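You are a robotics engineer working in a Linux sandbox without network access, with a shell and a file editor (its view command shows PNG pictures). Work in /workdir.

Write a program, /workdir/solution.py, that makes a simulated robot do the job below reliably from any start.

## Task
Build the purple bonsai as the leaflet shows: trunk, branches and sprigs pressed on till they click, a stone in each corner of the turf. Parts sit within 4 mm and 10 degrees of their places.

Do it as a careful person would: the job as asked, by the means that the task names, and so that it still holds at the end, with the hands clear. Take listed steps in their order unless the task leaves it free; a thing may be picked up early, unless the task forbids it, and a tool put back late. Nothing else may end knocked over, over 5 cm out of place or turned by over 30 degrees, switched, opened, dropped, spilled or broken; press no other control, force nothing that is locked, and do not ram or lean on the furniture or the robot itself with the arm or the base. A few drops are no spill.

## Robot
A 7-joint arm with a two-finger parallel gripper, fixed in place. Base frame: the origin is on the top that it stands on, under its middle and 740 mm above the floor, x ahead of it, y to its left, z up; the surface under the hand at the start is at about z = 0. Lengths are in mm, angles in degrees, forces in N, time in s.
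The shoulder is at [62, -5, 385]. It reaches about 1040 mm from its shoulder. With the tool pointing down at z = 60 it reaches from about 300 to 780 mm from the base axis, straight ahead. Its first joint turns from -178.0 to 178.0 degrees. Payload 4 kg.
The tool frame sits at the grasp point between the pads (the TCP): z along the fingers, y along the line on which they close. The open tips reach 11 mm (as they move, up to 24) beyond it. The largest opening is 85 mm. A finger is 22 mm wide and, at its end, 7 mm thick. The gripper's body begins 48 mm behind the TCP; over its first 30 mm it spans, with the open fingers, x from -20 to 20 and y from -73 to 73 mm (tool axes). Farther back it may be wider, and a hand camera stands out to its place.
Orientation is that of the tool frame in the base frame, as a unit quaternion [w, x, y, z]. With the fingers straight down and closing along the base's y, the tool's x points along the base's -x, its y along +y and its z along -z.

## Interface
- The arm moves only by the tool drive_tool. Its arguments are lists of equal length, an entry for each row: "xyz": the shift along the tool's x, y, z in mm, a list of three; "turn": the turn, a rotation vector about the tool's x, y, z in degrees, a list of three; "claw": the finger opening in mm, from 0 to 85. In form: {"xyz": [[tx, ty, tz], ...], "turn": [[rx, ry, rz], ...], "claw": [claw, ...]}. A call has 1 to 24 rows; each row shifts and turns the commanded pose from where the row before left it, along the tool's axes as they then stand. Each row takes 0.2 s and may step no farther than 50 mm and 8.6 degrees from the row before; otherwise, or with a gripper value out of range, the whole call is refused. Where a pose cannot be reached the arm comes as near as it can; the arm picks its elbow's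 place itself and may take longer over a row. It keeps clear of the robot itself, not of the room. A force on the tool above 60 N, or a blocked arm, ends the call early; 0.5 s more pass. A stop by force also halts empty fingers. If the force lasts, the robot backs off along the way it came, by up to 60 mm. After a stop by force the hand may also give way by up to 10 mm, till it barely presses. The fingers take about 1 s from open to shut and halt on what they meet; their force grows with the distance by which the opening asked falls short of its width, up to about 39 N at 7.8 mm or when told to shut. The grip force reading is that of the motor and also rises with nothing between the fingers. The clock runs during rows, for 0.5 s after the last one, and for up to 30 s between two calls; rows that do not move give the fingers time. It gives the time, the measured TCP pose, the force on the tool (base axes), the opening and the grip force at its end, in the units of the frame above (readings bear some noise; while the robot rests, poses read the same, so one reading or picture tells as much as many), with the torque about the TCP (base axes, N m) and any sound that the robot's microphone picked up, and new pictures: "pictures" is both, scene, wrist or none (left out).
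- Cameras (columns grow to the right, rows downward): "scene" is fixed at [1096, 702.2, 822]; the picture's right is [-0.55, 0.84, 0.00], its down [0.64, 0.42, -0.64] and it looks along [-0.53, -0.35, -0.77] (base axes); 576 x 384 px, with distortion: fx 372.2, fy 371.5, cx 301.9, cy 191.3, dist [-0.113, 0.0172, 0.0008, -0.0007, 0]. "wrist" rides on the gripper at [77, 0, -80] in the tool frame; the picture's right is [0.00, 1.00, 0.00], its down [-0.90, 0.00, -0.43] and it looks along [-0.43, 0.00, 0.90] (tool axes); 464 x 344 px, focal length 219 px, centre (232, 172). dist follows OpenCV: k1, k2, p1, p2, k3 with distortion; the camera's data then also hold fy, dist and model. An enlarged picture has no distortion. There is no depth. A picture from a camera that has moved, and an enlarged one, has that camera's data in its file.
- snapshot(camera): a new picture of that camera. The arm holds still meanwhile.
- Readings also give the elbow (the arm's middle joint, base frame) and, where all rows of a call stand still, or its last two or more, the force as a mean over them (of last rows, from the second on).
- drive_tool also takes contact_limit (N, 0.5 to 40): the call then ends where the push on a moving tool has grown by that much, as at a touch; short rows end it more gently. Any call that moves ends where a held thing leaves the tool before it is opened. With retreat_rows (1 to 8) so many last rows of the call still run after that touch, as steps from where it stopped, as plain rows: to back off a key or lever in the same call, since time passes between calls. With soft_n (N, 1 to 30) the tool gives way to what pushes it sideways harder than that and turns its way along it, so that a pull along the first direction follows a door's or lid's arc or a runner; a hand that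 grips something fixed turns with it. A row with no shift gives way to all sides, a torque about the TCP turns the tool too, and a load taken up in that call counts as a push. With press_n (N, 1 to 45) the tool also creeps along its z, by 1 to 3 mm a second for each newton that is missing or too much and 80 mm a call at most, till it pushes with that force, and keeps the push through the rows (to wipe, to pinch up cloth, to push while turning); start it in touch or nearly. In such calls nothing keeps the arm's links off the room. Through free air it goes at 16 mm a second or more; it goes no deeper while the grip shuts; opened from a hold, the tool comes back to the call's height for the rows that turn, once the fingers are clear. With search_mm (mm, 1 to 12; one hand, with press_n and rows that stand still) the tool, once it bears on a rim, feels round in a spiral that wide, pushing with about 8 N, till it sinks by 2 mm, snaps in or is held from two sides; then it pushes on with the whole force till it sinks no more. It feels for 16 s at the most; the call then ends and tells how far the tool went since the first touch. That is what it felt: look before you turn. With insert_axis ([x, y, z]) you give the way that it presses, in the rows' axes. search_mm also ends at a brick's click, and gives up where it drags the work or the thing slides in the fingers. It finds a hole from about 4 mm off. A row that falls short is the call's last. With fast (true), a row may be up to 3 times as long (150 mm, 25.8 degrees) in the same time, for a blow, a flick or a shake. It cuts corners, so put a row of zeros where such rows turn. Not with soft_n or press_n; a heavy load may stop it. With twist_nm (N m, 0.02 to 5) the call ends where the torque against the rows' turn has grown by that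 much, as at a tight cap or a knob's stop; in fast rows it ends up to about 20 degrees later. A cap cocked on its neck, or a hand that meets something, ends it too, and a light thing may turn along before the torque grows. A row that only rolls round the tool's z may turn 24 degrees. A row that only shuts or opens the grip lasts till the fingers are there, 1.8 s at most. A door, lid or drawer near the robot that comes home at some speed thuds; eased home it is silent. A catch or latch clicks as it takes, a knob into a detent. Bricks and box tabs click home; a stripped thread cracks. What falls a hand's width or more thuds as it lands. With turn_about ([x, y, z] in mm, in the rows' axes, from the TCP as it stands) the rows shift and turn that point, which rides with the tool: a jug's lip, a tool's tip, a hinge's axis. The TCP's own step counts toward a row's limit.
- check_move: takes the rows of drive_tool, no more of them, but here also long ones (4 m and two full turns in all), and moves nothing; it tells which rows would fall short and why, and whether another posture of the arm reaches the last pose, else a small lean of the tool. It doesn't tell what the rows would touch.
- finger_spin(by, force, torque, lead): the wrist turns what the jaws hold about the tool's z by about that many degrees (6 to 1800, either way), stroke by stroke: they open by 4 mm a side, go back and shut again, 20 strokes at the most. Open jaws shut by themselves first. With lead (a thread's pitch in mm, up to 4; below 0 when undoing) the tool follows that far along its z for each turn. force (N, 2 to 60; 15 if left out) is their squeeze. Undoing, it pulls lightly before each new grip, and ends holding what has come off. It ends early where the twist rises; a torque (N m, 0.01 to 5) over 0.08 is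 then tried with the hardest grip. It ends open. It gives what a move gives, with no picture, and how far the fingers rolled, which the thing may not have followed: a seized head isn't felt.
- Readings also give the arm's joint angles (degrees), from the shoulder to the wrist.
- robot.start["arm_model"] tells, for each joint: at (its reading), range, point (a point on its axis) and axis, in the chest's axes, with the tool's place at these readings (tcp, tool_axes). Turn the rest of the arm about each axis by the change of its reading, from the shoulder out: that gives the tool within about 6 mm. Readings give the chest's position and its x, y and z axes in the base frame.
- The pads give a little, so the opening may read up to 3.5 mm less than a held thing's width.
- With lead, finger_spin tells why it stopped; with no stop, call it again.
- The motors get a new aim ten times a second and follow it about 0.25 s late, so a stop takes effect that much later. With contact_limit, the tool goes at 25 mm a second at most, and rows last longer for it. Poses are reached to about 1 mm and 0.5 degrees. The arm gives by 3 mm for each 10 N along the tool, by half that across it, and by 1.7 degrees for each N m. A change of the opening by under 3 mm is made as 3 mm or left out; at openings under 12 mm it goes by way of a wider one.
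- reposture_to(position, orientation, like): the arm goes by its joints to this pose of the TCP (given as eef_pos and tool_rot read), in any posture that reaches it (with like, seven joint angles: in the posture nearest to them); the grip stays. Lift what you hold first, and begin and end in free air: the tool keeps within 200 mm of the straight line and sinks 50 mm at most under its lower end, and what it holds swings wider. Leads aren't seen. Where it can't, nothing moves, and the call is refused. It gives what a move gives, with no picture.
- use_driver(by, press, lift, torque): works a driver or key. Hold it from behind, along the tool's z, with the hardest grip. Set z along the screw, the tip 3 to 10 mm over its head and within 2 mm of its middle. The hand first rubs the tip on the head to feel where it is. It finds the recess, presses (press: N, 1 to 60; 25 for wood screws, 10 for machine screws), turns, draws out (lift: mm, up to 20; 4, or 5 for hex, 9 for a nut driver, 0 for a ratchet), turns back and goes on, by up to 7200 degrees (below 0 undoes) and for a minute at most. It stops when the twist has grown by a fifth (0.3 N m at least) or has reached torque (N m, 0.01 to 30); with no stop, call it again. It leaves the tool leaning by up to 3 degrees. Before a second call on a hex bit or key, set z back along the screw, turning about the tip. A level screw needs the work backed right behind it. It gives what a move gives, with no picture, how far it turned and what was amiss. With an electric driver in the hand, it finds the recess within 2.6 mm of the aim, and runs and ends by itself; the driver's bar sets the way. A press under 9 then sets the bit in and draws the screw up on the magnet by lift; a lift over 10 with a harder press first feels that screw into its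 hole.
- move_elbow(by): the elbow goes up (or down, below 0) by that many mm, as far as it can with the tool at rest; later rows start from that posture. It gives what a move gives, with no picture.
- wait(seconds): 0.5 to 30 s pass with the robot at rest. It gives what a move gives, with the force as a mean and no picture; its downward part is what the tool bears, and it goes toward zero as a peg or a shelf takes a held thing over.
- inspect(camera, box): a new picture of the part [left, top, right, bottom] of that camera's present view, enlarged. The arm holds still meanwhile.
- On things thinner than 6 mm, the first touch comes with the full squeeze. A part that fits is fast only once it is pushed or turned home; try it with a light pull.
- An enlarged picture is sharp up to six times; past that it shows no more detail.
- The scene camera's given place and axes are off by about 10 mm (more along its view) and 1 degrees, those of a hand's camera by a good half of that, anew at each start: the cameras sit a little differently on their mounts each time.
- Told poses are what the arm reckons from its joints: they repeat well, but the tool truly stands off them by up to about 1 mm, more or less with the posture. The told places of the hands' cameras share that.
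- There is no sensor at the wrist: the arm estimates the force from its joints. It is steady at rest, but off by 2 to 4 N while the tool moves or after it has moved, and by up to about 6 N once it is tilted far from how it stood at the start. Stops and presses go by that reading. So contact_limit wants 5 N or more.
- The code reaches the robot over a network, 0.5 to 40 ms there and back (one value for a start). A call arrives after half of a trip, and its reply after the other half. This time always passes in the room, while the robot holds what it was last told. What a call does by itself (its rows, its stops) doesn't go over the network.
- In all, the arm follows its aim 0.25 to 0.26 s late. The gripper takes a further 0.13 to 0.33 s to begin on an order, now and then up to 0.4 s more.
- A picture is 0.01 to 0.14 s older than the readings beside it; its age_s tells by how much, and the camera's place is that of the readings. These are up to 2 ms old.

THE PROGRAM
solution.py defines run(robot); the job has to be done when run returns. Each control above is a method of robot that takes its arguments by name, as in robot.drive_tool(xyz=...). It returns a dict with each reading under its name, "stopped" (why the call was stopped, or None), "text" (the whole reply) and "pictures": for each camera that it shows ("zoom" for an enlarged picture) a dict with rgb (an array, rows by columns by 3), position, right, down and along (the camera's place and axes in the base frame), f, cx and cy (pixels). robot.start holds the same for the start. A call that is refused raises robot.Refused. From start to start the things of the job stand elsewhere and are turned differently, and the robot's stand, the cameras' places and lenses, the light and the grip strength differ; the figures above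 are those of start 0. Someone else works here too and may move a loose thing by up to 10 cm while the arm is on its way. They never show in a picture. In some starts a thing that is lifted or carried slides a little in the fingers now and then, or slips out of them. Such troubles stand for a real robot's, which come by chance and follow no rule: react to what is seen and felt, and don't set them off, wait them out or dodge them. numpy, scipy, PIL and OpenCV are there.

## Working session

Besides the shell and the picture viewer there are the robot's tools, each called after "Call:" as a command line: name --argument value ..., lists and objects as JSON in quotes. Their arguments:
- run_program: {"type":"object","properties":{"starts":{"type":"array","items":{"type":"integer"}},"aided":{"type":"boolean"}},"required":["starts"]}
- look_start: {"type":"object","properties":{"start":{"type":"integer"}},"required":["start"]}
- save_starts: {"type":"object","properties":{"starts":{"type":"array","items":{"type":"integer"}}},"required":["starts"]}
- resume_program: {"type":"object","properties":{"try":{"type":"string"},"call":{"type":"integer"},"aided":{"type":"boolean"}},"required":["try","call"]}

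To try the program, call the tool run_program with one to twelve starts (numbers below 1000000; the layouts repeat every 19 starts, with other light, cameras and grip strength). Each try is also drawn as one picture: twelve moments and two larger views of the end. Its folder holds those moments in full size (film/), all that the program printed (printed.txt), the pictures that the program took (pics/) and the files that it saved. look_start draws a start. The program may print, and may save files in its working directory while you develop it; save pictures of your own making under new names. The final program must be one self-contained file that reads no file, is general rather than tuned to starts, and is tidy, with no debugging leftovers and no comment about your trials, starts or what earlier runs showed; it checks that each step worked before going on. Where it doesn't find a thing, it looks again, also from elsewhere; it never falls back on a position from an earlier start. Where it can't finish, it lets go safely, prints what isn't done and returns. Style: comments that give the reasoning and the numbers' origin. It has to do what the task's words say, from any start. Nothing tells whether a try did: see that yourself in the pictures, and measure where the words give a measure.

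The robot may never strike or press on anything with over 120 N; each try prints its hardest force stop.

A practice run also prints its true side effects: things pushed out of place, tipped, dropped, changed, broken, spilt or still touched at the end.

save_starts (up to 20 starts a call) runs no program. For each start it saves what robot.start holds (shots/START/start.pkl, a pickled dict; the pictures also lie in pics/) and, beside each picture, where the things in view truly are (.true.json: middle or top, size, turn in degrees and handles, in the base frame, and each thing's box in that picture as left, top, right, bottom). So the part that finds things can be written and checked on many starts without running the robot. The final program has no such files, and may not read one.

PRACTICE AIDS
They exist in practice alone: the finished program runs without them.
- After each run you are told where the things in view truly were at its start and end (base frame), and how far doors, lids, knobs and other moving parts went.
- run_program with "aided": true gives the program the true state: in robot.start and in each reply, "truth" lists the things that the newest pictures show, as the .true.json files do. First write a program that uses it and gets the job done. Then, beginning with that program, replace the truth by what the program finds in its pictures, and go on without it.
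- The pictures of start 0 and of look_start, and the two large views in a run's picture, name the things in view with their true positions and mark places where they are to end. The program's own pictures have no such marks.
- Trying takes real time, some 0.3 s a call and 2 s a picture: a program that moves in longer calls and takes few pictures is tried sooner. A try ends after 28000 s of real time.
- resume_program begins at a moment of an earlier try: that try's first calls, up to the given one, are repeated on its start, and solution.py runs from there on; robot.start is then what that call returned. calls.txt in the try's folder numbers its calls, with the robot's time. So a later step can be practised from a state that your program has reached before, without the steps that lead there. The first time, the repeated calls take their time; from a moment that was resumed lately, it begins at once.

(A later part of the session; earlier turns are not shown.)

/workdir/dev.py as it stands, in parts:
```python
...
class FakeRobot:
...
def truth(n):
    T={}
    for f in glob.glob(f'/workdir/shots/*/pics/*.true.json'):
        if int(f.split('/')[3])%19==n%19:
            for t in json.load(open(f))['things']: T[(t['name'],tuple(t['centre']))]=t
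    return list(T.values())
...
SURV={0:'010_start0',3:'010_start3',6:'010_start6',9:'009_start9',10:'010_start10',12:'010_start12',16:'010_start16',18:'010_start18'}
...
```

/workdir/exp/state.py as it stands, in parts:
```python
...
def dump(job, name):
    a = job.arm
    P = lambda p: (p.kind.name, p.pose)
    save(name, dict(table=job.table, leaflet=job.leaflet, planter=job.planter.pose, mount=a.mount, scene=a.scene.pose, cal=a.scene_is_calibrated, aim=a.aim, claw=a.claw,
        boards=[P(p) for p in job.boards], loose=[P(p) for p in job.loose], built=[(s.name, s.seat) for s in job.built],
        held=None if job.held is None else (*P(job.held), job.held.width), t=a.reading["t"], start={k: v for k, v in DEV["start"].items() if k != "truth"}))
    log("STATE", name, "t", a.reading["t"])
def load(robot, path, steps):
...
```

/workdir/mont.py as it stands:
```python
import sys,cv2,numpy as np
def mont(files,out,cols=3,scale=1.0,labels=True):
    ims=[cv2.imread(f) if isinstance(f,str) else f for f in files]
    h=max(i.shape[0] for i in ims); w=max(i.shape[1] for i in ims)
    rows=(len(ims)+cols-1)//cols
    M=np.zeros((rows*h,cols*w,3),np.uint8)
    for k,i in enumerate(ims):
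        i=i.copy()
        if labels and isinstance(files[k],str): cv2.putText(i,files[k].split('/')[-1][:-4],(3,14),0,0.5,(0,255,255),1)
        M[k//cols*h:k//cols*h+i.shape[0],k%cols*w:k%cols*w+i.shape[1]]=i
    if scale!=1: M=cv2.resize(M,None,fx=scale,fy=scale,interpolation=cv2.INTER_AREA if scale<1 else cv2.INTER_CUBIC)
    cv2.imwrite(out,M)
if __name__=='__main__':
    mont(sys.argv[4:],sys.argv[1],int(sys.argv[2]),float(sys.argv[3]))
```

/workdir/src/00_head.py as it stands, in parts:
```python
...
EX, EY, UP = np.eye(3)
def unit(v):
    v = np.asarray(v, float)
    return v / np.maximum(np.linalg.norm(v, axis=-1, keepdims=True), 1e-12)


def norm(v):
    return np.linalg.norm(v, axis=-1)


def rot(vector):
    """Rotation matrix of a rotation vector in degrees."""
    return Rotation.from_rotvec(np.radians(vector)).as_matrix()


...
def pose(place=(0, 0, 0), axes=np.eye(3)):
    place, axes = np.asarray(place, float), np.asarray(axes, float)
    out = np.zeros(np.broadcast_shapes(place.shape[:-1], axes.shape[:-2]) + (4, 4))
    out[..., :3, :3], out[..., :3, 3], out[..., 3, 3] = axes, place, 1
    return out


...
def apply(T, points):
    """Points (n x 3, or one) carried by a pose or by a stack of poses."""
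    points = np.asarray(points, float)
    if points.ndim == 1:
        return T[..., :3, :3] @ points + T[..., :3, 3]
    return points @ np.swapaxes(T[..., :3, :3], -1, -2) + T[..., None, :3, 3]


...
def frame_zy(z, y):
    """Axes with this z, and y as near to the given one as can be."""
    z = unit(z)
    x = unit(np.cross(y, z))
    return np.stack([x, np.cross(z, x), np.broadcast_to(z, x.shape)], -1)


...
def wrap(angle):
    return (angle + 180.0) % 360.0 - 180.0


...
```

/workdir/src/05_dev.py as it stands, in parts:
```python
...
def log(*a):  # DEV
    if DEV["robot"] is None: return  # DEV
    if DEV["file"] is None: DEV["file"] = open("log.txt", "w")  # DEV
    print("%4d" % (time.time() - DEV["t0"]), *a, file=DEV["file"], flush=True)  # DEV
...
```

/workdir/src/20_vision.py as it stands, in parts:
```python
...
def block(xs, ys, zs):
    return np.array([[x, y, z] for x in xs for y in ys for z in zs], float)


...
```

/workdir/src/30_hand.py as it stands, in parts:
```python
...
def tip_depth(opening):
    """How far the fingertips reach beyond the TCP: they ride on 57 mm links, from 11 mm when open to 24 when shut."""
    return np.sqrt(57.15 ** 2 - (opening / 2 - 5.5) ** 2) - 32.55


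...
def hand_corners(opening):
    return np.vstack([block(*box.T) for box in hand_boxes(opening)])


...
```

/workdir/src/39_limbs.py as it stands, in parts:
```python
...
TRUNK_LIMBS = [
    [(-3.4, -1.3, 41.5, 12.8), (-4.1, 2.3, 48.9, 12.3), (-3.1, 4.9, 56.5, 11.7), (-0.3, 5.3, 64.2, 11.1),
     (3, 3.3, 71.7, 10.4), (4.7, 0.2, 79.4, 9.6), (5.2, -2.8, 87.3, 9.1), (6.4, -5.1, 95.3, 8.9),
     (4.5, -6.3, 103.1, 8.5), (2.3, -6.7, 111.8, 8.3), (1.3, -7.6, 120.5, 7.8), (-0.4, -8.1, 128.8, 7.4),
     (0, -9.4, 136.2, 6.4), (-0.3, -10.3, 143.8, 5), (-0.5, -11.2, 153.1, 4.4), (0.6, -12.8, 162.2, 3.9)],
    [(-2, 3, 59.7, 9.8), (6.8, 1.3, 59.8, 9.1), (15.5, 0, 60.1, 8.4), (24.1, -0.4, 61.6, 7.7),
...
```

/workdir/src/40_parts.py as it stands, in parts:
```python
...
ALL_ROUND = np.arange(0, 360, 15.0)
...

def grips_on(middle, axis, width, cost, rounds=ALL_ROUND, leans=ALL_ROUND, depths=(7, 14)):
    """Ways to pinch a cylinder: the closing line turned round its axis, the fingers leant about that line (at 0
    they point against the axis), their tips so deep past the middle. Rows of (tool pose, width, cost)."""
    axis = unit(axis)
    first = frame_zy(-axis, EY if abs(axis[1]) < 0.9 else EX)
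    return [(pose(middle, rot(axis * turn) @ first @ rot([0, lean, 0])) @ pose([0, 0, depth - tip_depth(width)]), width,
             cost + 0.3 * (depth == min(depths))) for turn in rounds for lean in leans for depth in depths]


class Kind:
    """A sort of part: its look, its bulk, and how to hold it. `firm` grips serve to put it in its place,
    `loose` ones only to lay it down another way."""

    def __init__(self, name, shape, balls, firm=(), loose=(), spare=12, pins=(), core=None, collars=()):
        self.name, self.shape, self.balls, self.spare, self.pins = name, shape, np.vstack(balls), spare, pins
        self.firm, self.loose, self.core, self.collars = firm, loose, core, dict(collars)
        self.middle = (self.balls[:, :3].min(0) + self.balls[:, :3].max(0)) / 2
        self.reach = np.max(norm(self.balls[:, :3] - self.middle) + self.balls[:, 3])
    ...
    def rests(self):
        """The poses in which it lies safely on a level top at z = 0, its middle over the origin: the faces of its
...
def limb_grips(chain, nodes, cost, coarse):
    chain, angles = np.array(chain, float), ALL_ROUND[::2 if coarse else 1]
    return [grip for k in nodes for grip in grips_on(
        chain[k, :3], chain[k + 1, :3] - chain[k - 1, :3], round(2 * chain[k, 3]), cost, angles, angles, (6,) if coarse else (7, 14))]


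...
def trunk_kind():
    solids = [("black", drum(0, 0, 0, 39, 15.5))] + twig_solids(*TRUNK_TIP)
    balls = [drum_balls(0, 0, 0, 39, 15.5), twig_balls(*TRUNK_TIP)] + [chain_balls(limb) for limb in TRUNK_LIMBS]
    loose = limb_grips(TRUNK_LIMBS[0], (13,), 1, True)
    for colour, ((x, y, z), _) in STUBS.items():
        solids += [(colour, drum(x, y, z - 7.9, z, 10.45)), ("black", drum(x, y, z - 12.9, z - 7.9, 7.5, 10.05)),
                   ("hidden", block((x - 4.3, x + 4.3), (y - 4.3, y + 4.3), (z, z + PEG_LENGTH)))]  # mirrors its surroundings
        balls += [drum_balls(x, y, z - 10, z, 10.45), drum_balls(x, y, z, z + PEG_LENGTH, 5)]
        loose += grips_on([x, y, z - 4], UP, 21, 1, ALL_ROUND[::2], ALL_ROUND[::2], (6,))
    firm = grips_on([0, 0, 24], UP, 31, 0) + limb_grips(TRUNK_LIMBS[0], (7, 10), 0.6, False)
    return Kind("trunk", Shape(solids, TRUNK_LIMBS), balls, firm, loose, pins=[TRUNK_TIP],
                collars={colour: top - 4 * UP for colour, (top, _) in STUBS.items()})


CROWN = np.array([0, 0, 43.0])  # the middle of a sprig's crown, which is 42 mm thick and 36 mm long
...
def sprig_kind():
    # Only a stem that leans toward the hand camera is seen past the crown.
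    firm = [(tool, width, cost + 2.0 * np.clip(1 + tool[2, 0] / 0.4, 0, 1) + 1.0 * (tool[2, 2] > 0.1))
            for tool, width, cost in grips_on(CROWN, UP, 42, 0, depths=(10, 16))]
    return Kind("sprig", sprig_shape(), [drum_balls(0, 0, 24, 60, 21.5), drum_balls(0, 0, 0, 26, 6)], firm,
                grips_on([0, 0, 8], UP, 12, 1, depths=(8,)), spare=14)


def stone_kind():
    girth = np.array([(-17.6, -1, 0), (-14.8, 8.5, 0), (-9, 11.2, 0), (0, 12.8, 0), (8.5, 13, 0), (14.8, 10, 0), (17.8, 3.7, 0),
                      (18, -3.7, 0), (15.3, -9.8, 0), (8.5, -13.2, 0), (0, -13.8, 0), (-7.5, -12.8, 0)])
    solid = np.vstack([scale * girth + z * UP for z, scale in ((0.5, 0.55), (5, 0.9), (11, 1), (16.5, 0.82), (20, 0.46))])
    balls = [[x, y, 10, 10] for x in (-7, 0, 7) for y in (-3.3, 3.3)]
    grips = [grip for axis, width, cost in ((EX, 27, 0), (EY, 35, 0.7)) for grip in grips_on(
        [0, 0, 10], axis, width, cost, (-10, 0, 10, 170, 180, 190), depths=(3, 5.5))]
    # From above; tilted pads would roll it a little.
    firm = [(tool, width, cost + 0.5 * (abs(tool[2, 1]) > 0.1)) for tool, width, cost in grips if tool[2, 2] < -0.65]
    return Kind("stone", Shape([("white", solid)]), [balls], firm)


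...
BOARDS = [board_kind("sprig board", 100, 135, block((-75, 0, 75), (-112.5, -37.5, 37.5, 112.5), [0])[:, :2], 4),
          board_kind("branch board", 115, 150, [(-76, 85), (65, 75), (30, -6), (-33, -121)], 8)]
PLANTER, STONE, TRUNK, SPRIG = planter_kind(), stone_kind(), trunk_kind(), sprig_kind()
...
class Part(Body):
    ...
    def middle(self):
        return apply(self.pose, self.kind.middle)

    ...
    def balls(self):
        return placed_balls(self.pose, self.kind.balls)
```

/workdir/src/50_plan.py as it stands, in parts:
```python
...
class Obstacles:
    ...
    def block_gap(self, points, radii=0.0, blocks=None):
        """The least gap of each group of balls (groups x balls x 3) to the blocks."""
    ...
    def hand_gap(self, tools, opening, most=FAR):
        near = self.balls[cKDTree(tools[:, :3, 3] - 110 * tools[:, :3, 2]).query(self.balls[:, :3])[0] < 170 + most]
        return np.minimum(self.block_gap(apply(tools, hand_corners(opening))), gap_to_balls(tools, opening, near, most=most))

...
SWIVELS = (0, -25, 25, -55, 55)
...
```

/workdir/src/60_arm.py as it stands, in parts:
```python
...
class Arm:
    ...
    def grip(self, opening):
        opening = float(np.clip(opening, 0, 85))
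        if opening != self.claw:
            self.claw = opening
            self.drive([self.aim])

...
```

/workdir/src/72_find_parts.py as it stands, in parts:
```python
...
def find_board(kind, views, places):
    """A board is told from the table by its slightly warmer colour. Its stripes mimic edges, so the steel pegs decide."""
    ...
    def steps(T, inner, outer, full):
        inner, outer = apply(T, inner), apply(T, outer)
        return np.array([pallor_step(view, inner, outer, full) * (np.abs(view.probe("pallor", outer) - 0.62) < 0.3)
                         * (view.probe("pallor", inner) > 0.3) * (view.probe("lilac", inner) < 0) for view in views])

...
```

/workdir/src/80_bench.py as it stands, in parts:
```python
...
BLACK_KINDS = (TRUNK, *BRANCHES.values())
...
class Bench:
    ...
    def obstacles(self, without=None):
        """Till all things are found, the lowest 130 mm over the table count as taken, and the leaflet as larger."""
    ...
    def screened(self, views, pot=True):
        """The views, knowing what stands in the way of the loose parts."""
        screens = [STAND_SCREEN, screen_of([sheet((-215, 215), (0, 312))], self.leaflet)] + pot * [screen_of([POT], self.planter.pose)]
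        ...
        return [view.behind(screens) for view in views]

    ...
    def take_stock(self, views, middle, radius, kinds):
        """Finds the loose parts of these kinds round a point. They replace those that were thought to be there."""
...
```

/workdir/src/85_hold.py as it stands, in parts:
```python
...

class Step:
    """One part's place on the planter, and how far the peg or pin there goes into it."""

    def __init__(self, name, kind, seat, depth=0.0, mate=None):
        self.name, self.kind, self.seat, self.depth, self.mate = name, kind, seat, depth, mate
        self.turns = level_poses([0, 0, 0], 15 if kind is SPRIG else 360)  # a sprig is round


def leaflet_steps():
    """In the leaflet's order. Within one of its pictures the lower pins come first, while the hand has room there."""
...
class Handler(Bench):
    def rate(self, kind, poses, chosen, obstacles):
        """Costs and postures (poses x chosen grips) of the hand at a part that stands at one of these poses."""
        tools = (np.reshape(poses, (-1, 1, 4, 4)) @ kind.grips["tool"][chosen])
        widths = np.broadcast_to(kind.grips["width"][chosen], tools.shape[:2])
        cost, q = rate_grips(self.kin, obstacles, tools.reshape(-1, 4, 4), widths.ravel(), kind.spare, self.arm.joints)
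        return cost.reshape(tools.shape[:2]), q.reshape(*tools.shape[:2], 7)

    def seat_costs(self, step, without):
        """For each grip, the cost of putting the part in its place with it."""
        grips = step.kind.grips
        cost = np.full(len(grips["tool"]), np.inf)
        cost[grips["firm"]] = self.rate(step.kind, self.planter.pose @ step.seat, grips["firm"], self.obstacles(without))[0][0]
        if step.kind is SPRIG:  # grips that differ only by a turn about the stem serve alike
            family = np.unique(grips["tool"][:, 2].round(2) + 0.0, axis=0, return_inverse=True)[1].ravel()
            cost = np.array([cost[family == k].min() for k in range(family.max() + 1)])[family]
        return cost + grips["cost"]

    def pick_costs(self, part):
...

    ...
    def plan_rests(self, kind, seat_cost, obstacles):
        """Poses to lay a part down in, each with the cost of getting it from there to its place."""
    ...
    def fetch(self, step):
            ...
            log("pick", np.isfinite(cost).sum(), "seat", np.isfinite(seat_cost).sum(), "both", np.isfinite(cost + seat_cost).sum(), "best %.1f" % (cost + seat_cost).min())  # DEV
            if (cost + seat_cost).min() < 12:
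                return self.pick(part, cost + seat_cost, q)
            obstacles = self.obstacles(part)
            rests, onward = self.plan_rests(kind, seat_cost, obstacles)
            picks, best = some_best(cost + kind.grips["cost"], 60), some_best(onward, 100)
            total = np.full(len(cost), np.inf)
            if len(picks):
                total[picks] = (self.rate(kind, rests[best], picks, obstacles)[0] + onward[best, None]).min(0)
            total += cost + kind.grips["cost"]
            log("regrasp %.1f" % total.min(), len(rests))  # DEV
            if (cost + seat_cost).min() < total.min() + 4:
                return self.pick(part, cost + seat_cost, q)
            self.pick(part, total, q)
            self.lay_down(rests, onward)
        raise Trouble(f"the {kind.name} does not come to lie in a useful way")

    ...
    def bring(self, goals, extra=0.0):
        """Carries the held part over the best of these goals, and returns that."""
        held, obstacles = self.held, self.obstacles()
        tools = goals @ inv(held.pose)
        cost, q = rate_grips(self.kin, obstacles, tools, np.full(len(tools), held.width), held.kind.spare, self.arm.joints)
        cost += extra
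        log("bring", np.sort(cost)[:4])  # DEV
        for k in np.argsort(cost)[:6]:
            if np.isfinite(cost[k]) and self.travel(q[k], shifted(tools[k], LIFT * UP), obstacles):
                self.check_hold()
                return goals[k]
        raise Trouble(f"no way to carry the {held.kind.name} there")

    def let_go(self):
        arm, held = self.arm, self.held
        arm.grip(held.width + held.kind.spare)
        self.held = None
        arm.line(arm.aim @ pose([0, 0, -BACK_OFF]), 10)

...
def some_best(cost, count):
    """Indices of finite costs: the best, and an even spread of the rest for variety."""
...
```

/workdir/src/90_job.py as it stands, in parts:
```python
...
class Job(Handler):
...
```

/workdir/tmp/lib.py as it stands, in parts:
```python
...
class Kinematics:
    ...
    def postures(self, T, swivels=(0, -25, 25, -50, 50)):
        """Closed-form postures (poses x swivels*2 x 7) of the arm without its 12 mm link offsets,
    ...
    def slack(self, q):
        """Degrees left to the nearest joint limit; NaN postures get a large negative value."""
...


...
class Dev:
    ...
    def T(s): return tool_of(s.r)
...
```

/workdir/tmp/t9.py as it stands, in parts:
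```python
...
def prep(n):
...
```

```bash
cd /workdir && cat > tmp/stock.py <<'E'
# cached stock of the surveyed layouts
import sys; sys.path.insert(0,'/workdir'); sys.path.insert(0,'/workdir/tmp')
from t9 import *
import dev
KINDS = {k.name: k for k in (PLANTER, STONE, SPRIG, *BLACK_KINDS, *BOARDS)}
def stock(n):
    job=Job(FakeRobot(pickle.load(open(f'/workdir/shots/{n}/start.pkl','rb')))); f=f'/workdir/tmp/stock{n}.pkl'
    if not os.path.exists(f):
        B,V,d=prep(n); V=[copy(v) for v in V]
        for v in V: v.screens=v.screens[:1]; v.masks={}
        job.arm.mount=B['mount']
        job.table,job.leaflet,job.surveyed=B['table'],B['leaflet'],True; job.planter=Part(PLANTER,B['planter'])
        near=[v for v in V if v.tag=='near']+[v for v in V if v.tool is None][3:4]; far=[v for v in V if v.tag=='far']+[v for v in V if v.tool is None][1:2]
        job.boards=[find_board(k,job.screened(s),apply(job.table,block(side*np.arange(100,550,20),np.arange(100,450,20),[0]))) for k,s,side in zip(BOARDS,(near,far),(1,-1))]
        job.take_stock([v for v in V if v.tag=='cal']+near+far,apply(job.table,[0,300,0]),800,(SPRIG,STONE,*BLACK_KINDS))
        P=lambda p:(p.kind.name,p.pose)
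        pickle.dump(dict(mount=B['mount'],table=job.table,leaflet=job.leaflet,planter=job.planter.pose,boards=[P(p) for p in job.boards],loose=[P(p) for p in job.loose]),open(f,'wb'))
    S=pickle.load(open(f,'rb')); job.arm.mount=S['mount']; job.table,job.leaflet,job.surveyed=S['table'],S['leaflet'],True; job.planter=Part(PLANTER,S['planter'])
    job.boards=[Part(KINDS[k],T) for k,T in S['boards']]; job.loose=[Part(KINDS[k],T) for k,T in S['loose']]
    return job
if __name__=='__main__':
    for n in SURV: stock(n)
E
python3 tmp/stock.py; cat > tmp/t18.py <<'E'
import sys; sys.path.insert(0,'/workdir/tmp')
from stock import *
g=TRUNK.grips; print(len(g['tool']),g['firm'].sum(), len(TRUNK.firm))
print(np.array(TRUNK_LIMBS[0]).round(0).tolist())
job=stock(0); steps=leaflet_steps(); job.built=steps[:4]
part=[p for p in job.loose if p.kind is TRUNK][0]
sc=job.seat_costs(steps[4],part); ok=np.isfinite(sc)
print(ok.sum()); 
from collections import Counter
def summ(rows): return sorted(Counter((int(round((T@[0,0,tip_depth(w)-10,1])[2]/20)*20), int(round(np.degrees(np.arcsin(T[2,2]))/15)*15)) for T,w in zip(g['tool'][rows],g['width'][rows])).items())
print('firm',summ(g['firm'])); print('seat',summ(ok))
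print('rests',[(T[2,:3].round(2).tolist(),round(apply(T,TRUNK.middle)[2])) for T in TRUNK.rests])
for n in SURV:
    job=stock(n); part=[p for p in job.loose if p.kind is TRUNK][0]; c=job.pick_costs(part)[0]
    print(n,part.pose[2,:3].round(2),part.middle.round(),'low',(part.balls[:,2]-part.balls[:,3]).min().round(1),np.isfinite(c).sum(),summ(np.isfinite(c)&g['firm']))
E
python3 tmp/t18.py
```

```text
1092 882 3456
[[-3.0, -1.0, 42.0, 13.0], [-4.0, 2.0, 49.0, 12.0], [-3.0, 5.0, 56.0, 12.0], [-0.0, 5.0, 64.0, 11.0], [3.0, 3.0, 72.0, 10.0], [5.0, 0.0, 79.0, 10.0], [5.0, -3.0, 87.0, 9.0], [6.0, -5.0, 95.0, 9.0], [4.0, -6.0, 103.0, 8.0], [2.0, -7.0, 112.0, 8.0], [1.0, -8.0, 120.0, 8.0], [-0.0, -8.0, 129.0, 7.0], [0.0, -9.0, 136.0, 6.0], [-0.0, -10.0, 144.0, 5.0], [-0.0, -11.0, 153.0, 4.0], [1.0, -13.0, 162.0, 4.0]]
188/workdir/tmp/t18.py:10: RuntimeWarning: invalid value encountered in arcsin
  def summ(rows): return sorted(Counter((int(round((T@[0,0,tip_depth(w)-10,1])[2]/20)*20), int(round(np.degrees(np.arcsin(T[2,2]))/15)*15)) for T,w in zip(g['tool'][rows],g['width'][rows])).items())
Traceback (most recent call last):
  File "/workdir/tmp/t18.py", line 11, in <module>
    print('firm',summ(g['firm'])); print('seat',summ(ok))
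                 ~~~~^^^^^^^^^^^
  File "/workdir/tmp/t18.py", line 10, in summ
    def summ(rows): return sorted(Counter((int(round((T@[0,0,tip_depth(w)-10,1])[2]/20)*20), int(round(np.degrees(np.arcsin(T[2,2]))/15)*15)) for T,w in zip(g['tool'][rows],g['width'][rows])).items())
                                  ~~~~~~~^^^^^^^^^^^^^^^^^^^^^^^^^^^^^^^^^^^^^^^^^^^^^^^^^^^^^^^^^^^^^^^^^^^^^^^^^^^^^^^^^^^^^^^^^^^^^^^^^^^^^^^^^^^^^^^^^^^^^^^^^^^^^^^^^^^^^^^^^^^^^^^^^^^^^^
  File "/workdir/tmp/t18.py", line 10, in <genexpr>
    def summ(rows): return sorted(Counter((int(round((T@[0,0,tip_depth(w)-10,1])[2]/20)*20), int(round(np.degrees(np.arcsin(T[2,2]))/15)*15)) for T,w in zip(g['tool'][rows],g['width'][rows])).items())
                                                                                                 ~~~~~^^^^^^^^^^^^^^^^^^^^^^^^^^^^^^^^^^
ValueError: cannot convert float NaN to integer
```

```bash
cd /workdir && sed -i 's/np.arcsin(T\[2,2\])/np.arcsin(np.clip(T[2,2],-1,1))/' tmp/t18.py && python3 tmp/t18.py
```

```text
1092 882 3456
[[-3.0, -1.0, 42.0, 13.0], [-4.0, 2.0, 49.0, 12.0], [-3.0, 5.0, 56.0, 12.0], [-0.0, 5.0, 64.0, 11.0], [3.0, 3.0, 72.0, 10.0], [5.0, 0.0, 79.0, 10.0], [5.0, -3.0, 87.0, 9.0], [6.0, -5.0, 95.0, 9.0], [4.0, -6.0, 103.0, 8.0], [2.0, -7.0, 112.0, 8.0], [1.0, -8.0, 120.0, 8.0], [-0.0, -8.0, 129.0, 7.0], [0.0, -9.0, 136.0, 6.0], [-0.0, -10.0, 144.0, 5.0], [-0.0, -11.0, 153.0, 4.0], [1.0, -13.0, 162.0, 4.0]]
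188
firm [((20, -15), 32), ((20, 0), 34), ((20, 15), 50), ((20, 30), 56), ((20, 45), 62), ((20, 60), 64), ((20, 75), 66), ((20, 90), 28), ((100, -60), 8), ((100, -45), 14), ((100, -30), 22), ((100, -15), 24), ((100, 0), 18), ((100, 15), 4), ((100, 30), 2), ((120, -75), 2), ((120, -60), 26), ((120, -45), 84), ((120, -30), 90), ((120, -15), 68), ((120, 0), 48), ((120, 15), 44), ((120, 30), 32), ((120, 45), 4)]
seat [((100, -60), 8), ((100, -45), 14), ((100, -30), 8), ((100, -15), 4), ((120, -75), 2), ((120, -60), 22), ((120, -45), 52), ((120, -30), 38), ((120, -15), 24), ((120, 0), 12), ((120, 15), 4)]
rests [([-0.6, -0.75, 0.27], 26), ([-0.14, 0.99, 0.01], 34), ([0.54, -0.78, 0.31], 30), ([0.09, -0.93, 0.37], 31)]
0 [ 0.27  0.96 -0.01] [886. 374.  43.] low 5.0 6 []
3 [0.16 0.99 0.03] [ 774. -615.   35.] low -1.0 0 []
6 [0.16 0.98 0.15] [ 813. -565.   42.] low -3.2 3 []
9 [-0.18  0.98 -0.08] [1020.   86.   41.] low 0.9 2 []
10 [ 0.12  0.99 -0.04] [931. 326.  47.] low 8.1 9 [((20, 45), 2), ((20, 60), 1)]
12 [-0.15  0.99  0.  ] [1027.  172.   33.] low -1.5 0 []
16 [-0.24  0.97 -0.08] [840. 130.  40.] low -0.3 10 []
18 [-0.03  1.    0.05] [645. 671.  33.] low -3.6 6 []
```

```bash
cd /workdir && cat > tmp/t19.py <<'E'
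import sys; sys.path.insert(0,'/workdir/tmp')
from stock import *
for n in SURV:
    job=stock(n)
    for part in job.loose:
        c=job.pick_costs(part)[0]
        if np.isfinite(c).sum()<8:
            g=part.kind.grips; tools=part.pose@g['tool']; ob=job.obstacles(part)
            tab=np.array([apply(T,hand_corners(w+part.kind.spare))[:,2].min()>1.2 for T,w in zip(tools,g['width'])])
            hg=np.array([ob.hand_gap(T[None],w+part.kind.spare,8)[0]>1.2 if t else False for T,w,t in zip(tools,g['width'],tab)])
            kn=(job.kin.slack(job.kin.postures(tools,SWIVELS))>3).any(1)
            print(n,part.kind.name,part.middle.round(),'r %.0f'%norm(part.middle[:2]),'up',part.pose[2,:3].round(1),'low %.0f'%(part.balls[:,2]-part.balls[:,3]).min(),'all',len(c),'table',tab.sum(),'clear',hg.sum(),'kin',kn.sum(),'kin&table',(kn&tab).sum(),'both',(kn&hg).sum(),'ok',np.isfinite(c).sum())
print(KIN.upper,KIN.fore,KIN.hand,KIN.low,KIN.high)
for n in range(19):
    print(n,[(t['name'][:4],round(np.hypot(*t['centre'][:2])),round(wrap(t['yaw']-np.degrees(np.arctan2(t['centre'][1],t['centre'][0])))),t['tilt']) for t in truth(n) if 'branch' in t['name'] or 'trunk' in t['name']], max(round(np.hypot(*t['centre'][:2])) for t in truth(n) if 'sprig' in t['name'] or 'stone' in t['name']),min(round(np.hypot(*t['centre'][:2])) for t in truth(n) if 'sprig' in t['name'] or 'stone' in t['name']))
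E
python3 tmp/t19.py
```

```text
0 sprig [359. 291.  18.] r 462 up [ 0.9 -0.4 -0.1] low -7 all 1404 table 40 clear 12 kin 683 kin&table 38 both 12 ok 4
0 sprig [342. 186.  21.] r 389 up [ 0.5  0.8 -0.1] low -2 all 1404 table 73 clear 5 kin 784 kin&table 64 both 5 ok 5
0 trunk [886. 374.  43.] r 962 up [ 0.3  1.  -0. ] low 5 all 1092 table 91 clear 47 kin 130 kin&table 10 both 6 ok 6
3 stone [ 450. -314.   11.] r 549 up [ 0. -0.  1.] low 1 all 168 table 80 clear 6 kin 164 kin&table 80 both 6 ok 3
3 forked branch [ 691. -311.   23.] r 758 up [-0.3  0.6  0.7] low 1 all 534 table 51 clear 11 kin 126 kin&table 30 both 4 ok 4
3 trunk [ 774. -615.   35.] r 989 up [0.2 1.  0. ] low -1 all 1092 table 47 clear 45 kin 68 kin&table 0 both 0 ok 0
6 sprig [ 389. -201.   18.] r 438 up [ 0.9  0.4 -0.1] low -6 all 1404 table 40 clear 4 kin 566 kin&table 38 both 4 ok 2
6 sprig [397. -98.  19.] r 409 up [-0.7  0.7 -0. ] low -3 all 1404 table 59 clear 0 kin 742 kin&table 48 both 0 ok 0
6 sprig [223. -81.  20.] r 237 up [-0.8  0.6  0. ] low -1 all 1404 table 68 clear 12 kin 876 kin&table 18 both 4 ok 4
6 short branch [ 906. -299.   33.] r 954 up [-0.1 -0.   1. ] low 0 all 650 table 92 clear 78 kin 10 kin&table 4 both 2 ok 2
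6 trunk [ 813. -565.   42.] r 990 up [0.2 1.  0.2] low -3 all 1092 table 88 clear 32 kin 98 kin&table 14 both 3 ok 3
9 sprig [258.  69.  20.] r 267 up [0.8 0.6 0.1] low -0 all 1404 table 55 clear 19 kin 946 kin&table 29 both 9 ok 7
9 sprig [144. 232.  36.] r 273 up [0.5 0.9 0.1] low 15 all 1404 table 247 clear 0 kin 784 kin&table 139 both 0 ok 0
9 sprig [205. 103.  20.] r 229 up [ 1.   0.2 -0.1] low -3 all 1404 table 56 clear 3 kin 944 kin&table 27 both 0 ok 0
9 sprig [114. 233.  35.] r 259 up [0.9 0.4 0.2] low 14 all 1404 table 248 clear 0 kin 922 kin&table 178 both 0 ok 0
9 short branch [878. 311.  33.] r 932 up [-0.1  0.   1. ] low 0 all 650 table 89 clear 38 kin 8 kin&table 4 both 2 ok 2
9 trunk [1020.   86.   41.] r 1024 up [-0.2  1.  -0.1] low 1 all 1092 table 70 clear 52 kin 136 kin&table 11 both 4 ok 2
10 sprig [ 62. 226.  43.] r 234 up [ 0.2 -0.3 -0.9] low 7 all 1404 table 540 clear 3 kin 788 kin&table 403 both 3 ok 0
10 sprig [261. -16.  23.] r 261 up [0.8 0.5 0.1] low 2 all 1404 table 91 clear 25 kin 786 kin&table 51 both 8 ok 6
12 sprig [604. 357.  18.] r 701 up [ 0.6  0.8 -0.1] low -6 all 1404 table 43 clear 8 kin 452 kin&table 28 both 2 ok 0
12 sprig [229. 451.  17.] r 506 up [-0.7  0.6  0.2] low -3 all 1404 table 30 clear 8 kin 648 kin&table 30 both 8 ok 6
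12 short branch [912. 445.  23.] r 1015 up [-0.4 -0.8  0.5] low -2 all 650 table 116 clear 30 kin 60 kin&table 8 both 0 ok 0
12 trunk [1027.  172.   33.] r 1041 up [-0.2  1.   0. ] low -1 all 1092 table 41 clear 41 kin 20 kin&table 0 both 0 ok 0
16 sprig [356. 201.  18.] r 409 up [-0.8  0.6 -0.1] low -6 all 1404 table 47 clear 8 kin 840 kin&table 45 both 6 ok 4
16 sprig [210. 204.  32.] r 292 up [0.1 1.  0. ] low 11 all 1404 table 198 clear 16 kin 862 kin&table 120 both 2 ok 2
16 sprig [159. 150.  30.] r 219 up [ 0.7 -0.7 -0.1] low 7 all 1404 table 162 clear 0 kin 938 kin&table 82 both 0 ok 0
16 short branch [944. 410.  32.] r 1029 up [-0.1  0.   1. ] low -1 all 650 table 79 clear 46 kin 2 kin&table 0 both 0 ok 0
18 sprig [ 79. 241.  38.] r 253 up [-0.9  0.3 -0.2] low 14 all 1404 table 258 clear 0 kin 904 kin&table 172 both 0 ok 0
18 sprig [163. 227.  20.] r 280 up [ 0.7  0.7 -0.1] low -5 all 1404 table 55 clear 12 kin 816 kin&table 40 both 8 ok 6
18 sprig [-117.  213.   20.] r 243 up [ 0.9  0.5 -0.1] low -4 all 1404 table 53 clear 6 kin 874 kin&table 33 both 6 ok 3
18 forked branch [423. 612.  32.] r 744 up [-0.1 -0.7  0.7] low 3 all 534 table 31 clear 21 kin 196 kin&table 7 both 1 ok 0
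18 trunk [645. 671.  33.] r 931 up [-0.  1.  0.] low -4 all 1092 table 47 clear 38 kin 134 kin&table 17 both 10 ok 6
420.81337196663384 314.29583146395794 309.500621382133 [-175. -126. -175.    2. -175. -117. -175.] [175. 126. 175. 145. 175. 117. 175.]
0 [('wrap', 959, -132, 91), ('long', 913, 172, 2), ('shor', 717, -133, 17), ('fork', 744, 117, 70)] 642 353
1 [('wrap', 1028, -57, 84), ('long', 891, 177, 2), ('shor', 735, 58, 53), ('fork', 801, 103, 43)] 630 324
2 [('wrap', 1022, -50, 83), ('long', 906, 176, 2), ('shor', 898, 168, 1), ('fork', 856, -79, 58)] 768 303
3 [('wrap', 991, 165, 89), ('long', 883, 172, 2), ('shor', 887, -98, 6), ('fork', 756, -19, 42)] 718 375
4 [('wrap', 1000, 161, 96), ('long', 896, 154, 2), ('shor', 814, -121, 17), ('fork', 766, -44, 58)] 766 268
5 [('wrap', 1008, -38, 88), ('long', 913, 150, 2), ('shor', 1026, -147, 6), ('fork', 835, 92, 57)] 761 416
6 [('wrap', 989, -125, 83), ('long', 922, 153, 2), ('shor', 953, -175, 6), ('fork', 734, 46, 27)] 648 240
7 [('wrap', 868, -10, 82), ('long', 810, 166, 7), ('shor', 1016, -39, 45), ('fork', 890, -129, 70)] 640 320
8 [('wrap', 953, -141, 88), ('long', 908, 176, 2), ('shor', 874, -41, 53), ('fork', 762, 77, 70)] 632 264
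9 [('wrap', 1022, 110, 95), ('long', 897, 158, 2), ('shor', 932, -179, 6), ('fork', 734, 140, 61)] 704 226
10 [('wrap', 984, 103, 92), ('long', 773, -64, 7), ('shor', 838, 49, 50), ('fork', 708, 58, 57)] 637 238
11 [('wrap', 914, -45, 89), ('long', 817, 165, 2), ('shor', 907, -123, 6), ('fork', 727, -52, 58)] 816 251
12 [('wrap', 1041, -8, 89), ('long', 934, 151, 2), ('shor', 1013, 3, 63), ('fork', 785, 161, 58), ('wrap', 1042, -8, 89), ('long', 935, 151, 2)] 767 335
13 [('wrap', 891, 75, 90), ('long', 885, 158, 2), ('shor', 942, 45, 50), ('fork', 770, 159, 58)] 674 321
14 [('wrap', 979, 150, 88), ('long', 1001, 41, 7), ('shor', 864, 178, 49), ('fork', 799, -46, 9)] 698 295
15 [('wrap', 978, 117, 90), ('long', 905, 175, 2), ('shor', 995, -53, 6), ('fork', 784, 40, 62)] 743 284
16 [('wrap', 849, -82, 95), ('long', 907, 154, 2), ('shor', 1028, 151, 6), ('fork', 740, 69, 29)] 742 220
17 [('wrap', 856, 87, 83), ('long', 974, -32, 7), ('shor', 820, 174, 28), ('fork', 718, 147, 70)] 763 295
18 [('wrap', 932, -71, 89), ('long', 879, 157, 2), ('shor', 957, 20, 32), ('fork', 744, -101, 45)] 725 243
```

```bash
cd /workdir && python3 - <<'E'
p='src/40_parts.py'; s=open(p).read()
old=s[s.index('def grips_on('):s.index('class Kind:')]
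new='''def grips_on(middle, axis, width, cost, rounds=ALL_ROUND, leans=ALL_ROUND, depths=(6, 13)):
    """Ways to pinch a cylinder: the closing line turned round its axis, the fingers leant about that line (at 0
    they point against the axis), their tips so deep past the middle. A slanting pad reaches deeper with its corner,
    so its tip may stay short. Rows of (tool pose, width, cost)."""
    axis = unit(axis)
    first = frame_zy(-axis, EY if abs(axis[1]) < 0.9 else EX)
    grips = []
    for lean in leans:
        across, along = abs(np.sin(np.radians(lean))), abs(np.cos(np.radians(lean)))
        for depth in depths:
            least = depth == min(depths)
            depth -= 9 * along * least * (across > 0.6)
            grips += [(pose(middle, rot(axis * turn) @ first @ rot([0, lean, 0])) @ pose([0, 0, depth - tip_depth(width)]),
                       width, cost + 0.4 * least) for turn in rounds]
    return grips


'''
s=s.replace(old,new)
s=s.replace("(6,) if coarse else (7, 14))]","(6,) if coarse else (6, 13))]")
s=s.replace("limb_grips(TRUNK_LIMBS[0], (7, 10), 0.6, False)","limb_grips(TRUNK_LIMBS[0], (7, 10, 11), 0.6, False)")
s=s.replace("grips_on(CROWN, UP, 42, 0, depths=(10, 16))","grips_on(CROWN, UP, 42, 0, depths=(8, 14))")
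old=s[s.index('    grips = [grip for axis, width, cost in ((EX, 27, 0)'):s.index('    return Kind("stone"')]
new='''    # From above, across or along it. Tilted pads would roll it a little.
    firm = [(pose([0, 0, 10], rot(turn * UP) @ rot([180 + tilt, 0, 0]) @ rot(lean * EY)) @ pose([0, 0, depth - tip_depth(width)]),
             width, 0.7 * (turn % 180 > 0) + abs(tilt) / 16 + abs(lean) / 60 + (5 - depth) / 5)
            for turn, width in ((0, 27), (90, 35), (180, 27), (270, 35)) for tilt in (-8, 0, 8) for lean in (-45, -30, -15, 0, 15, 30, 45)
            for depth in np.array([2.5, 5]) - abs(lean) / 8]
'''
s=s.replace(old,new)
open(p,'w').write(s)

p='src/85_hold.py'; s=open(p).read()
s=s.replace('''    def rate(self, kind, poses, chosen, obstacles):
        """Costs and postures (poses x chosen grips) of the hand at a part that stands at one of these poses."""''','''    def rate(self, kind, poses, chosen, obstacles, spare=None):
        """Costs and postures (poses x chosen grips) of the hand at a part that stands at one of these poses."""''')
s=s.replace("widths.ravel(), kind.spare, self.arm.joints)","widths.ravel(), spare or kind.spare, self.arm.joints)")
s=s.replace('grips["firm"], self.obstacles(without))[0][0]','grips["firm"], self.obstacles(without), EASE)[0][0]')
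s=s.replace("np.full(len(tools), held.width), held.kind.spare, self.arm.joints)","np.full(len(tools), held.width), EASE, self.arm.joints)")
s=s.replace("arm.grip(held.width + held.kind.spare)","arm.grip(held.width + EASE)")
s=s.replace("(self.rate(kind, rests[best], picks, obstacles)[0]","(self.rate(kind, rests[best], picks, obstacles, EASE)[0]")
s=s.replace('''class Step:''','''EASE = 6  # how much wider than a part the fingers open to leave it


class Step:''')
open(p,'w').write(s)
E
sed -i 's/job.rate(step.kind,rests\[best\],picks,ob)/job.rate(step.kind,rests[best],picks,ob,EASE)/' tmp/t16.py
cat > tmp/t16.py <<'E'
# planning dry run on stored survey data
import sys; sys.path.insert(0,'/workdir/tmp')
from stock import *
for n in [int(a) for a in sys.argv[1:]]:
    job=stock(n); out=[]
    for step in leaflet_steps():
        t0=time.time(); parts=[p for p in job.loose if p.kind is step.kind]
        if not parts: out.append('MISSING'); job.built.append(step); continue
        sc=job.seat_costs(step,parts[0] if len(parts)==1 else None); cs=[job.pick_costs(p)[0] for p in parts]
        k=np.argmin([min((c+sc).min(),c.min()+20,60) for c in cs]); c=cs[k]; txt='%s:%.1f'%(step.kind.name[:3],(c+sc).min())
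        if (c+sc).min()>12:
            ob=job.obstacles(parts[k]); rests,on=job.plan_rests(step.kind,sc,ob); picks,best=some_best(c+step.kind.grips['cost'],60),some_best(on,100)
            tot=(job.rate(step.kind,rests[best],picks,ob,EASE)[0]+on[best,None]).min(0)+c[picks] if len(picks) else np.array([np.inf])
            txt='%s[%.1f %.1f R%.1f]'%(step.kind.name[:3],c.min(),sc.min(),tot.min())
        out.append(txt+('(%.0fs)'%(time.time()-t0) if time.time()-t0>3 else '')); job.loose.remove(parts[k]); job.built.append(step)
    print(n,' '.join(out))
E
python3 tmp/t16.py 0 6 18
```

```text
Traceback (most recent call last):
  File "/workdir/tmp/t16.py", line 12, in <module>
    ob=job.obstacles(parts[k]); rests,on=job.plan_rests(step.kind,sc,ob); picks,best=some_best(c+step.kind.grips['cost'],60),some_best(on,100)
                                         ~~~~~~~~~~~~~~^^^^^^^^^^^^^^^^^
  File "src", line 1723, in plan_rests
dev.Trouble: no way to turn the stone over
```

```bash
cd /workdir && cat > tmp/t20.py <<'E'
import sys; sys.path.insert(0,'/workdir/tmp')
from stock import *
g=STONE.grips; print(len(g['tool']),len(STONE.firm), np.unique(g['width'],return_counts=True))
job=stock(0); st=leaflet_steps()[0]; ob=job.obstacles()
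tools=job.planter.pose@st.seat@g['tool']
for T,L,w in zip(tools,g['tool'],g['width']):
    if abs(L[2,0])<.01: print(L[:3,1].round(2),L[:3,3].round(1),w,[ob.hand_gap(T[None],w+e,8)[0].round(1) for e in (0,6)], ob.block_gap(apply(T[None],hand_corners(w+6)))[0].round(1))
E
python3 tmp/t20.py
```

```text
168 168 (array([27., 35.]), array([84, 84]))
[ 0.   -0.99  0.14] [ 0.   3.  31.3] 27.0 [np.float64(1.0), np.float64(0.0)] 5.8
[ 0.   -0.99  0.14] [ 0.   2.6 28.9] 27.0 [np.float64(0.0), np.float64(-1.0)] 3.4
[ 0. -1.  0.] [ 0.   0.  31.5] 27.0 [np.float64(0.0), np.float64(-3.0)] 9.0
[ 0. -1.  0.] [ 0.  0. 29.] 27.0 [np.float64(0.0), np.float64(-3.0)] 6.5
[ 0.   -0.99 -0.14] [ 0.  -3.  31.3] 27.0 [np.float64(-1.0), np.float64(-4.0)] 5.8
[ 0.   -0.99 -0.14] [ 0.  -2.6 28.9] 27.0 [np.float64(-2.0), np.float64(-4.0)] 3.4
[ 0.99 -0.    0.14] [-2.9  0.  30.6] 35.0 [np.float64(0.0), np.float64(-3.0)] 5.5
[ 0.99 -0.    0.14] [-2.6  0.  28.1] 35.0 [np.float64(-2.0), np.float64(-3.0)] 3.0
[ 1. -0.  0.] [-0.   0.  30.8] 35.0 [np.float64(0.0), np.float64(-2.0)] 9.2
[ 1. -0.  0.] [-0.   0.  28.3] 35.0 [np.float64(0.0), np.float64(-2.0)] 6.7
[ 0.99 -0.   -0.14] [ 2.9 -0.  30.6] 35.0 [np.float64(2.0), np.float64(1.0)] 5.5
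[ 0.99 -0.   -0.14] [ 2.6 -0.  28.1] 35.0 [np.float64(1.0), np.float64(0.0)] 3.0
[0.   0.99 0.14] [-0.  -3.  31.3] 27.0 [np.float64(-1.0), np.float64(-4.0)] 5.8
[0.   0.99 0.14] [-0.  -2.6 28.9] 27.0 [np.float64(-2.0), np.float64(-4.0)] 3.4
[0. 1. 0.] [-0.  -0.  31.5] 27.0 [np.float64(0.0), np.float64(-3.0)] 9.0
[0. 1. 0.] [-0. -0. 29.] 27.0 [np.float64(0.0), np.float64(-3.0)] 6.5
[ 0.    0.99 -0.14] [ 0.   3.  31.3] 27.0 [np.float64(1.0), np.float64(0.0)] 5.8
[ 0.    0.99 -0.14] [ 0.   2.6 28.9] 27.0 [np.float64(0.0), np.float64(-1.0)] 3.4
[-0.99  0.    0.14] [ 2.9 -0.  30.6] 35.0 [np.float64(2.0), np.float64(1.0)] 5.5
[-0.99  0.    0.14] [ 2.6 -0.  28.1] 35.0 [np.float64(1.0), np.float64(0.0)] 3.0
[-1.  0.  0.] [ 0.  -0.  30.8] 35.0 [np.float64(0.0), np.float64(-2.0)] 9.2
[-1.  0.  0.] [ 0.  -0.  28.3] 35.0 [np.float64(0.0), np.float64(-2.0)] 6.7
[-0.99  0.   -0.14] [-2.9  0.  30.6] 35.0 [np.float64(0.0), np.float64(-3.0)] 5.5
[-0.99  0.   -0.14] [-2.6  0.  28.1] 35.0 [np.float64(-2.0), np.float64(-3.0)] 3.0
```

```bash
cd /workdir && ls start0/pics runs/005_start19 runs/005_start19/pics | head -60; python3 -c "
import json;d=json.load(open('shots/0/pics/000_scene.true.json'));print([k for k in d]);print({k:v for k,v in d.items() if k!='things'});print([t for t in d['things'] if 'plant' in t['name']])" 2>&1 | cut -c1-900; ls tmp/*.png | head -50
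```

```text
runs/005_start19:
calls.txt
film
film.png
log.pkl
pics
printed.txt
solution.py

runs/005_start19/pics:
000_scene.json
000_scene.png
000_wrist.json
000_wrist.png
001_wrist.json
001_wrist.png
003_wrist.json
003_wrist.png
005_wrist.json
005_wrist.png
007_wrist.json
007_wrist.png
010_wrist.json
010_wrist.png
012_wrist.json
012_wrist.png
014_wrist.json
014_wrist.png
016_wrist.json
016_wrist.png
018_wrist.json
018_wrist.png
020_wrist.json
020_wrist.png
023_wrist.json
023_wrist.png
025_wrist.json
025_wrist.png
028_zoom.json
028_zoom.png
029_zoom.json
029_zoom.png
032_zoom.json
032_zoom.png
033_zoom.json
033_zoom.png
035_zoom.json
035_zoom.png
036_zoom.json
036_zoom.png
038_zoom.json
038_zoom.png
039_zoom.json
039_zoom.png
043_zoom.json
043_zoom.png
044_zoom.json
044_zoom.png
048_wrist.json
048_wrist.png
['time_s', 'things']
{'time_s': 0.0}
[{'name': 'tree planter', 'centre': [520.0, 240.0, 41.0], 'size': [230.0, 140.0, 82.0], 'yaw': 180.0, 'tilt': 0, 'foot_top_z': [0.0, 82.0], 'box': [239, 127, 324, 205]}]
tmp/a.png
tmp/m.png
tmp/m2.png
tmp/sc0.png
tmp/sc1.png
tmp/sc2.png
tmp/sc3.png
tmp/sc4.png
```

View /workdir/start0/pics/000_scene.png

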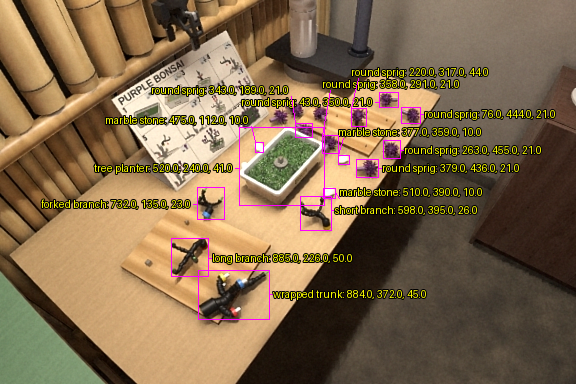

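```bash
cd /workdir && python3 - <<'E'
import pickle,sys
sys.path.insert(0,'/workdir')
from dev import *
L=pickle.load(open('runs/005_start19/log.pkl','rb'))
print([(k,p['cam'],p['tag'],round(p['grip'])) for k,p in enumerate(L)])
L4=pickle.load(open('runs/004_start0/log.pkl','rb'))
print([(k,p['cam'],p['tag']) for k,p in enumerate(L4)])
E
```

```text
[(0, 'scene', 'start', 85), (1, 'wrist', 's', 85), (2, 'wrist', 'w', 85), (3, 'wrist', 'go', 85), (4, 'wrist', 'w', 85), (5, 'wrist', 'w', 85), (6, 'wrist', '0.3', 85), (7, 'wrist', '0.3', 85), (8, 'wrist', '0.3', 85), (9, 'wrist', '40', 85), (10, 'wrist', 'w', 85), (11, 'wrist', '-40', 85), (12, 'wrist', 'w', 85), (13, 'scene', 'hand', 85), (14, 'scene', 'hand', 85), (15, 'scene', 'hand', 45), (16, 'scene', 'hand', 45), (17, 'scene', 'hand', 15), (18, 'scene', 'hand', 15), (19, 'scene', 'hand', 0), (20, 'scene', 'hand', 0), (21, 'scene', 'hand', 45), (22, 'scene', 'hand', 45), (23, 'wrist', 'fingers', 85), (24, 'wrist', 'fingers', 85), (25, 'wrist', 'fingers', 85), (26, 'wrist', 'fingers', 60), (27, 'wrist', 'fingers', 60), (28, 'wrist', 'fingers', 60), (29, 'wrist', 'fingers', 45), (30, 'wrist', 'fingers', 45), (31, 'wrist', 'fingers', 45), (32, 'wrist', 'fingers', 20), (33, 'wrist', 'fingers', 20), (34, 'wrist', 'fingers', 20), (35, 'wrist', 'fingers', 0), (36, 'wrist', 'fingers', 0), (37, 'wrist', 'fingers', 0), (38, 'wrist', 'sprig', 85), (39, 'wrist', 'sprig', 85), (40, 'wrist', 'sprig', 85), (41, 'wrist', 'sprig_up', 85)]
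[(0, 'scene', 'start'), (1, 'wrist', 'planter'), (2, 'wrist', 'planter'), (3, 'wrist', 'planter'), (4, 'wrist', 'planter'), (5, 'wrist', 'planter'), (6, 'wrist', 'planter'), (7, 'wrist', 'planter'), (8, 'wrist', 'planter'), (9, 'wrist', 'planter'), (10, 'wrist', 'planter'), (11, 'wrist', 'long'), (12, 'wrist', 'long'), (13, 'wrist', 'long'), (14, 'wrist', 'long'), (15, 'wrist', 'long'), (16, 'scene', 'long'), (17, 'wrist', 'trunk'), (18, 'wrist', 'trunk'), (19, 'wrist', 'trunk'), (20, 'wrist', 'trunk'), (21, 'wrist', 'trunk'), (22, 'scene', 'trunk'), (23, 'wrist', 'forked'), (24, 'wrist', 'forked'), (25, 'wrist', 'forked'), (26, 'wrist', 'forked'), (27, 'wrist', 'forked'), (28, 'wrist', 'forked'), (29, 'scene', 'forked'), (30, 'wrist', 'short'), (31, 'wrist', 'short'), (32, 'wrist', 'short'), (33, 'wrist', 'short'), (34, 'wrist', 'short'), (35, 'wrist', 'short'), (36, 'scene', 'short')]
```

```bash
cd /workdir && python3 - <<'E'
import pickle,sys
sys.path.insert(0,'/workdir')
from dev import *
L=pickle.load(open('runs/005_start19/log.pkl','rb'))
ims=[cv2.convertScaleAbs(L[k]['rgb'][...,::-1],alpha=2.0) for k in (15,16,21,22)]
mont(ims,'tmp/m.png',2,1)
E
```

```text
(no output)
```

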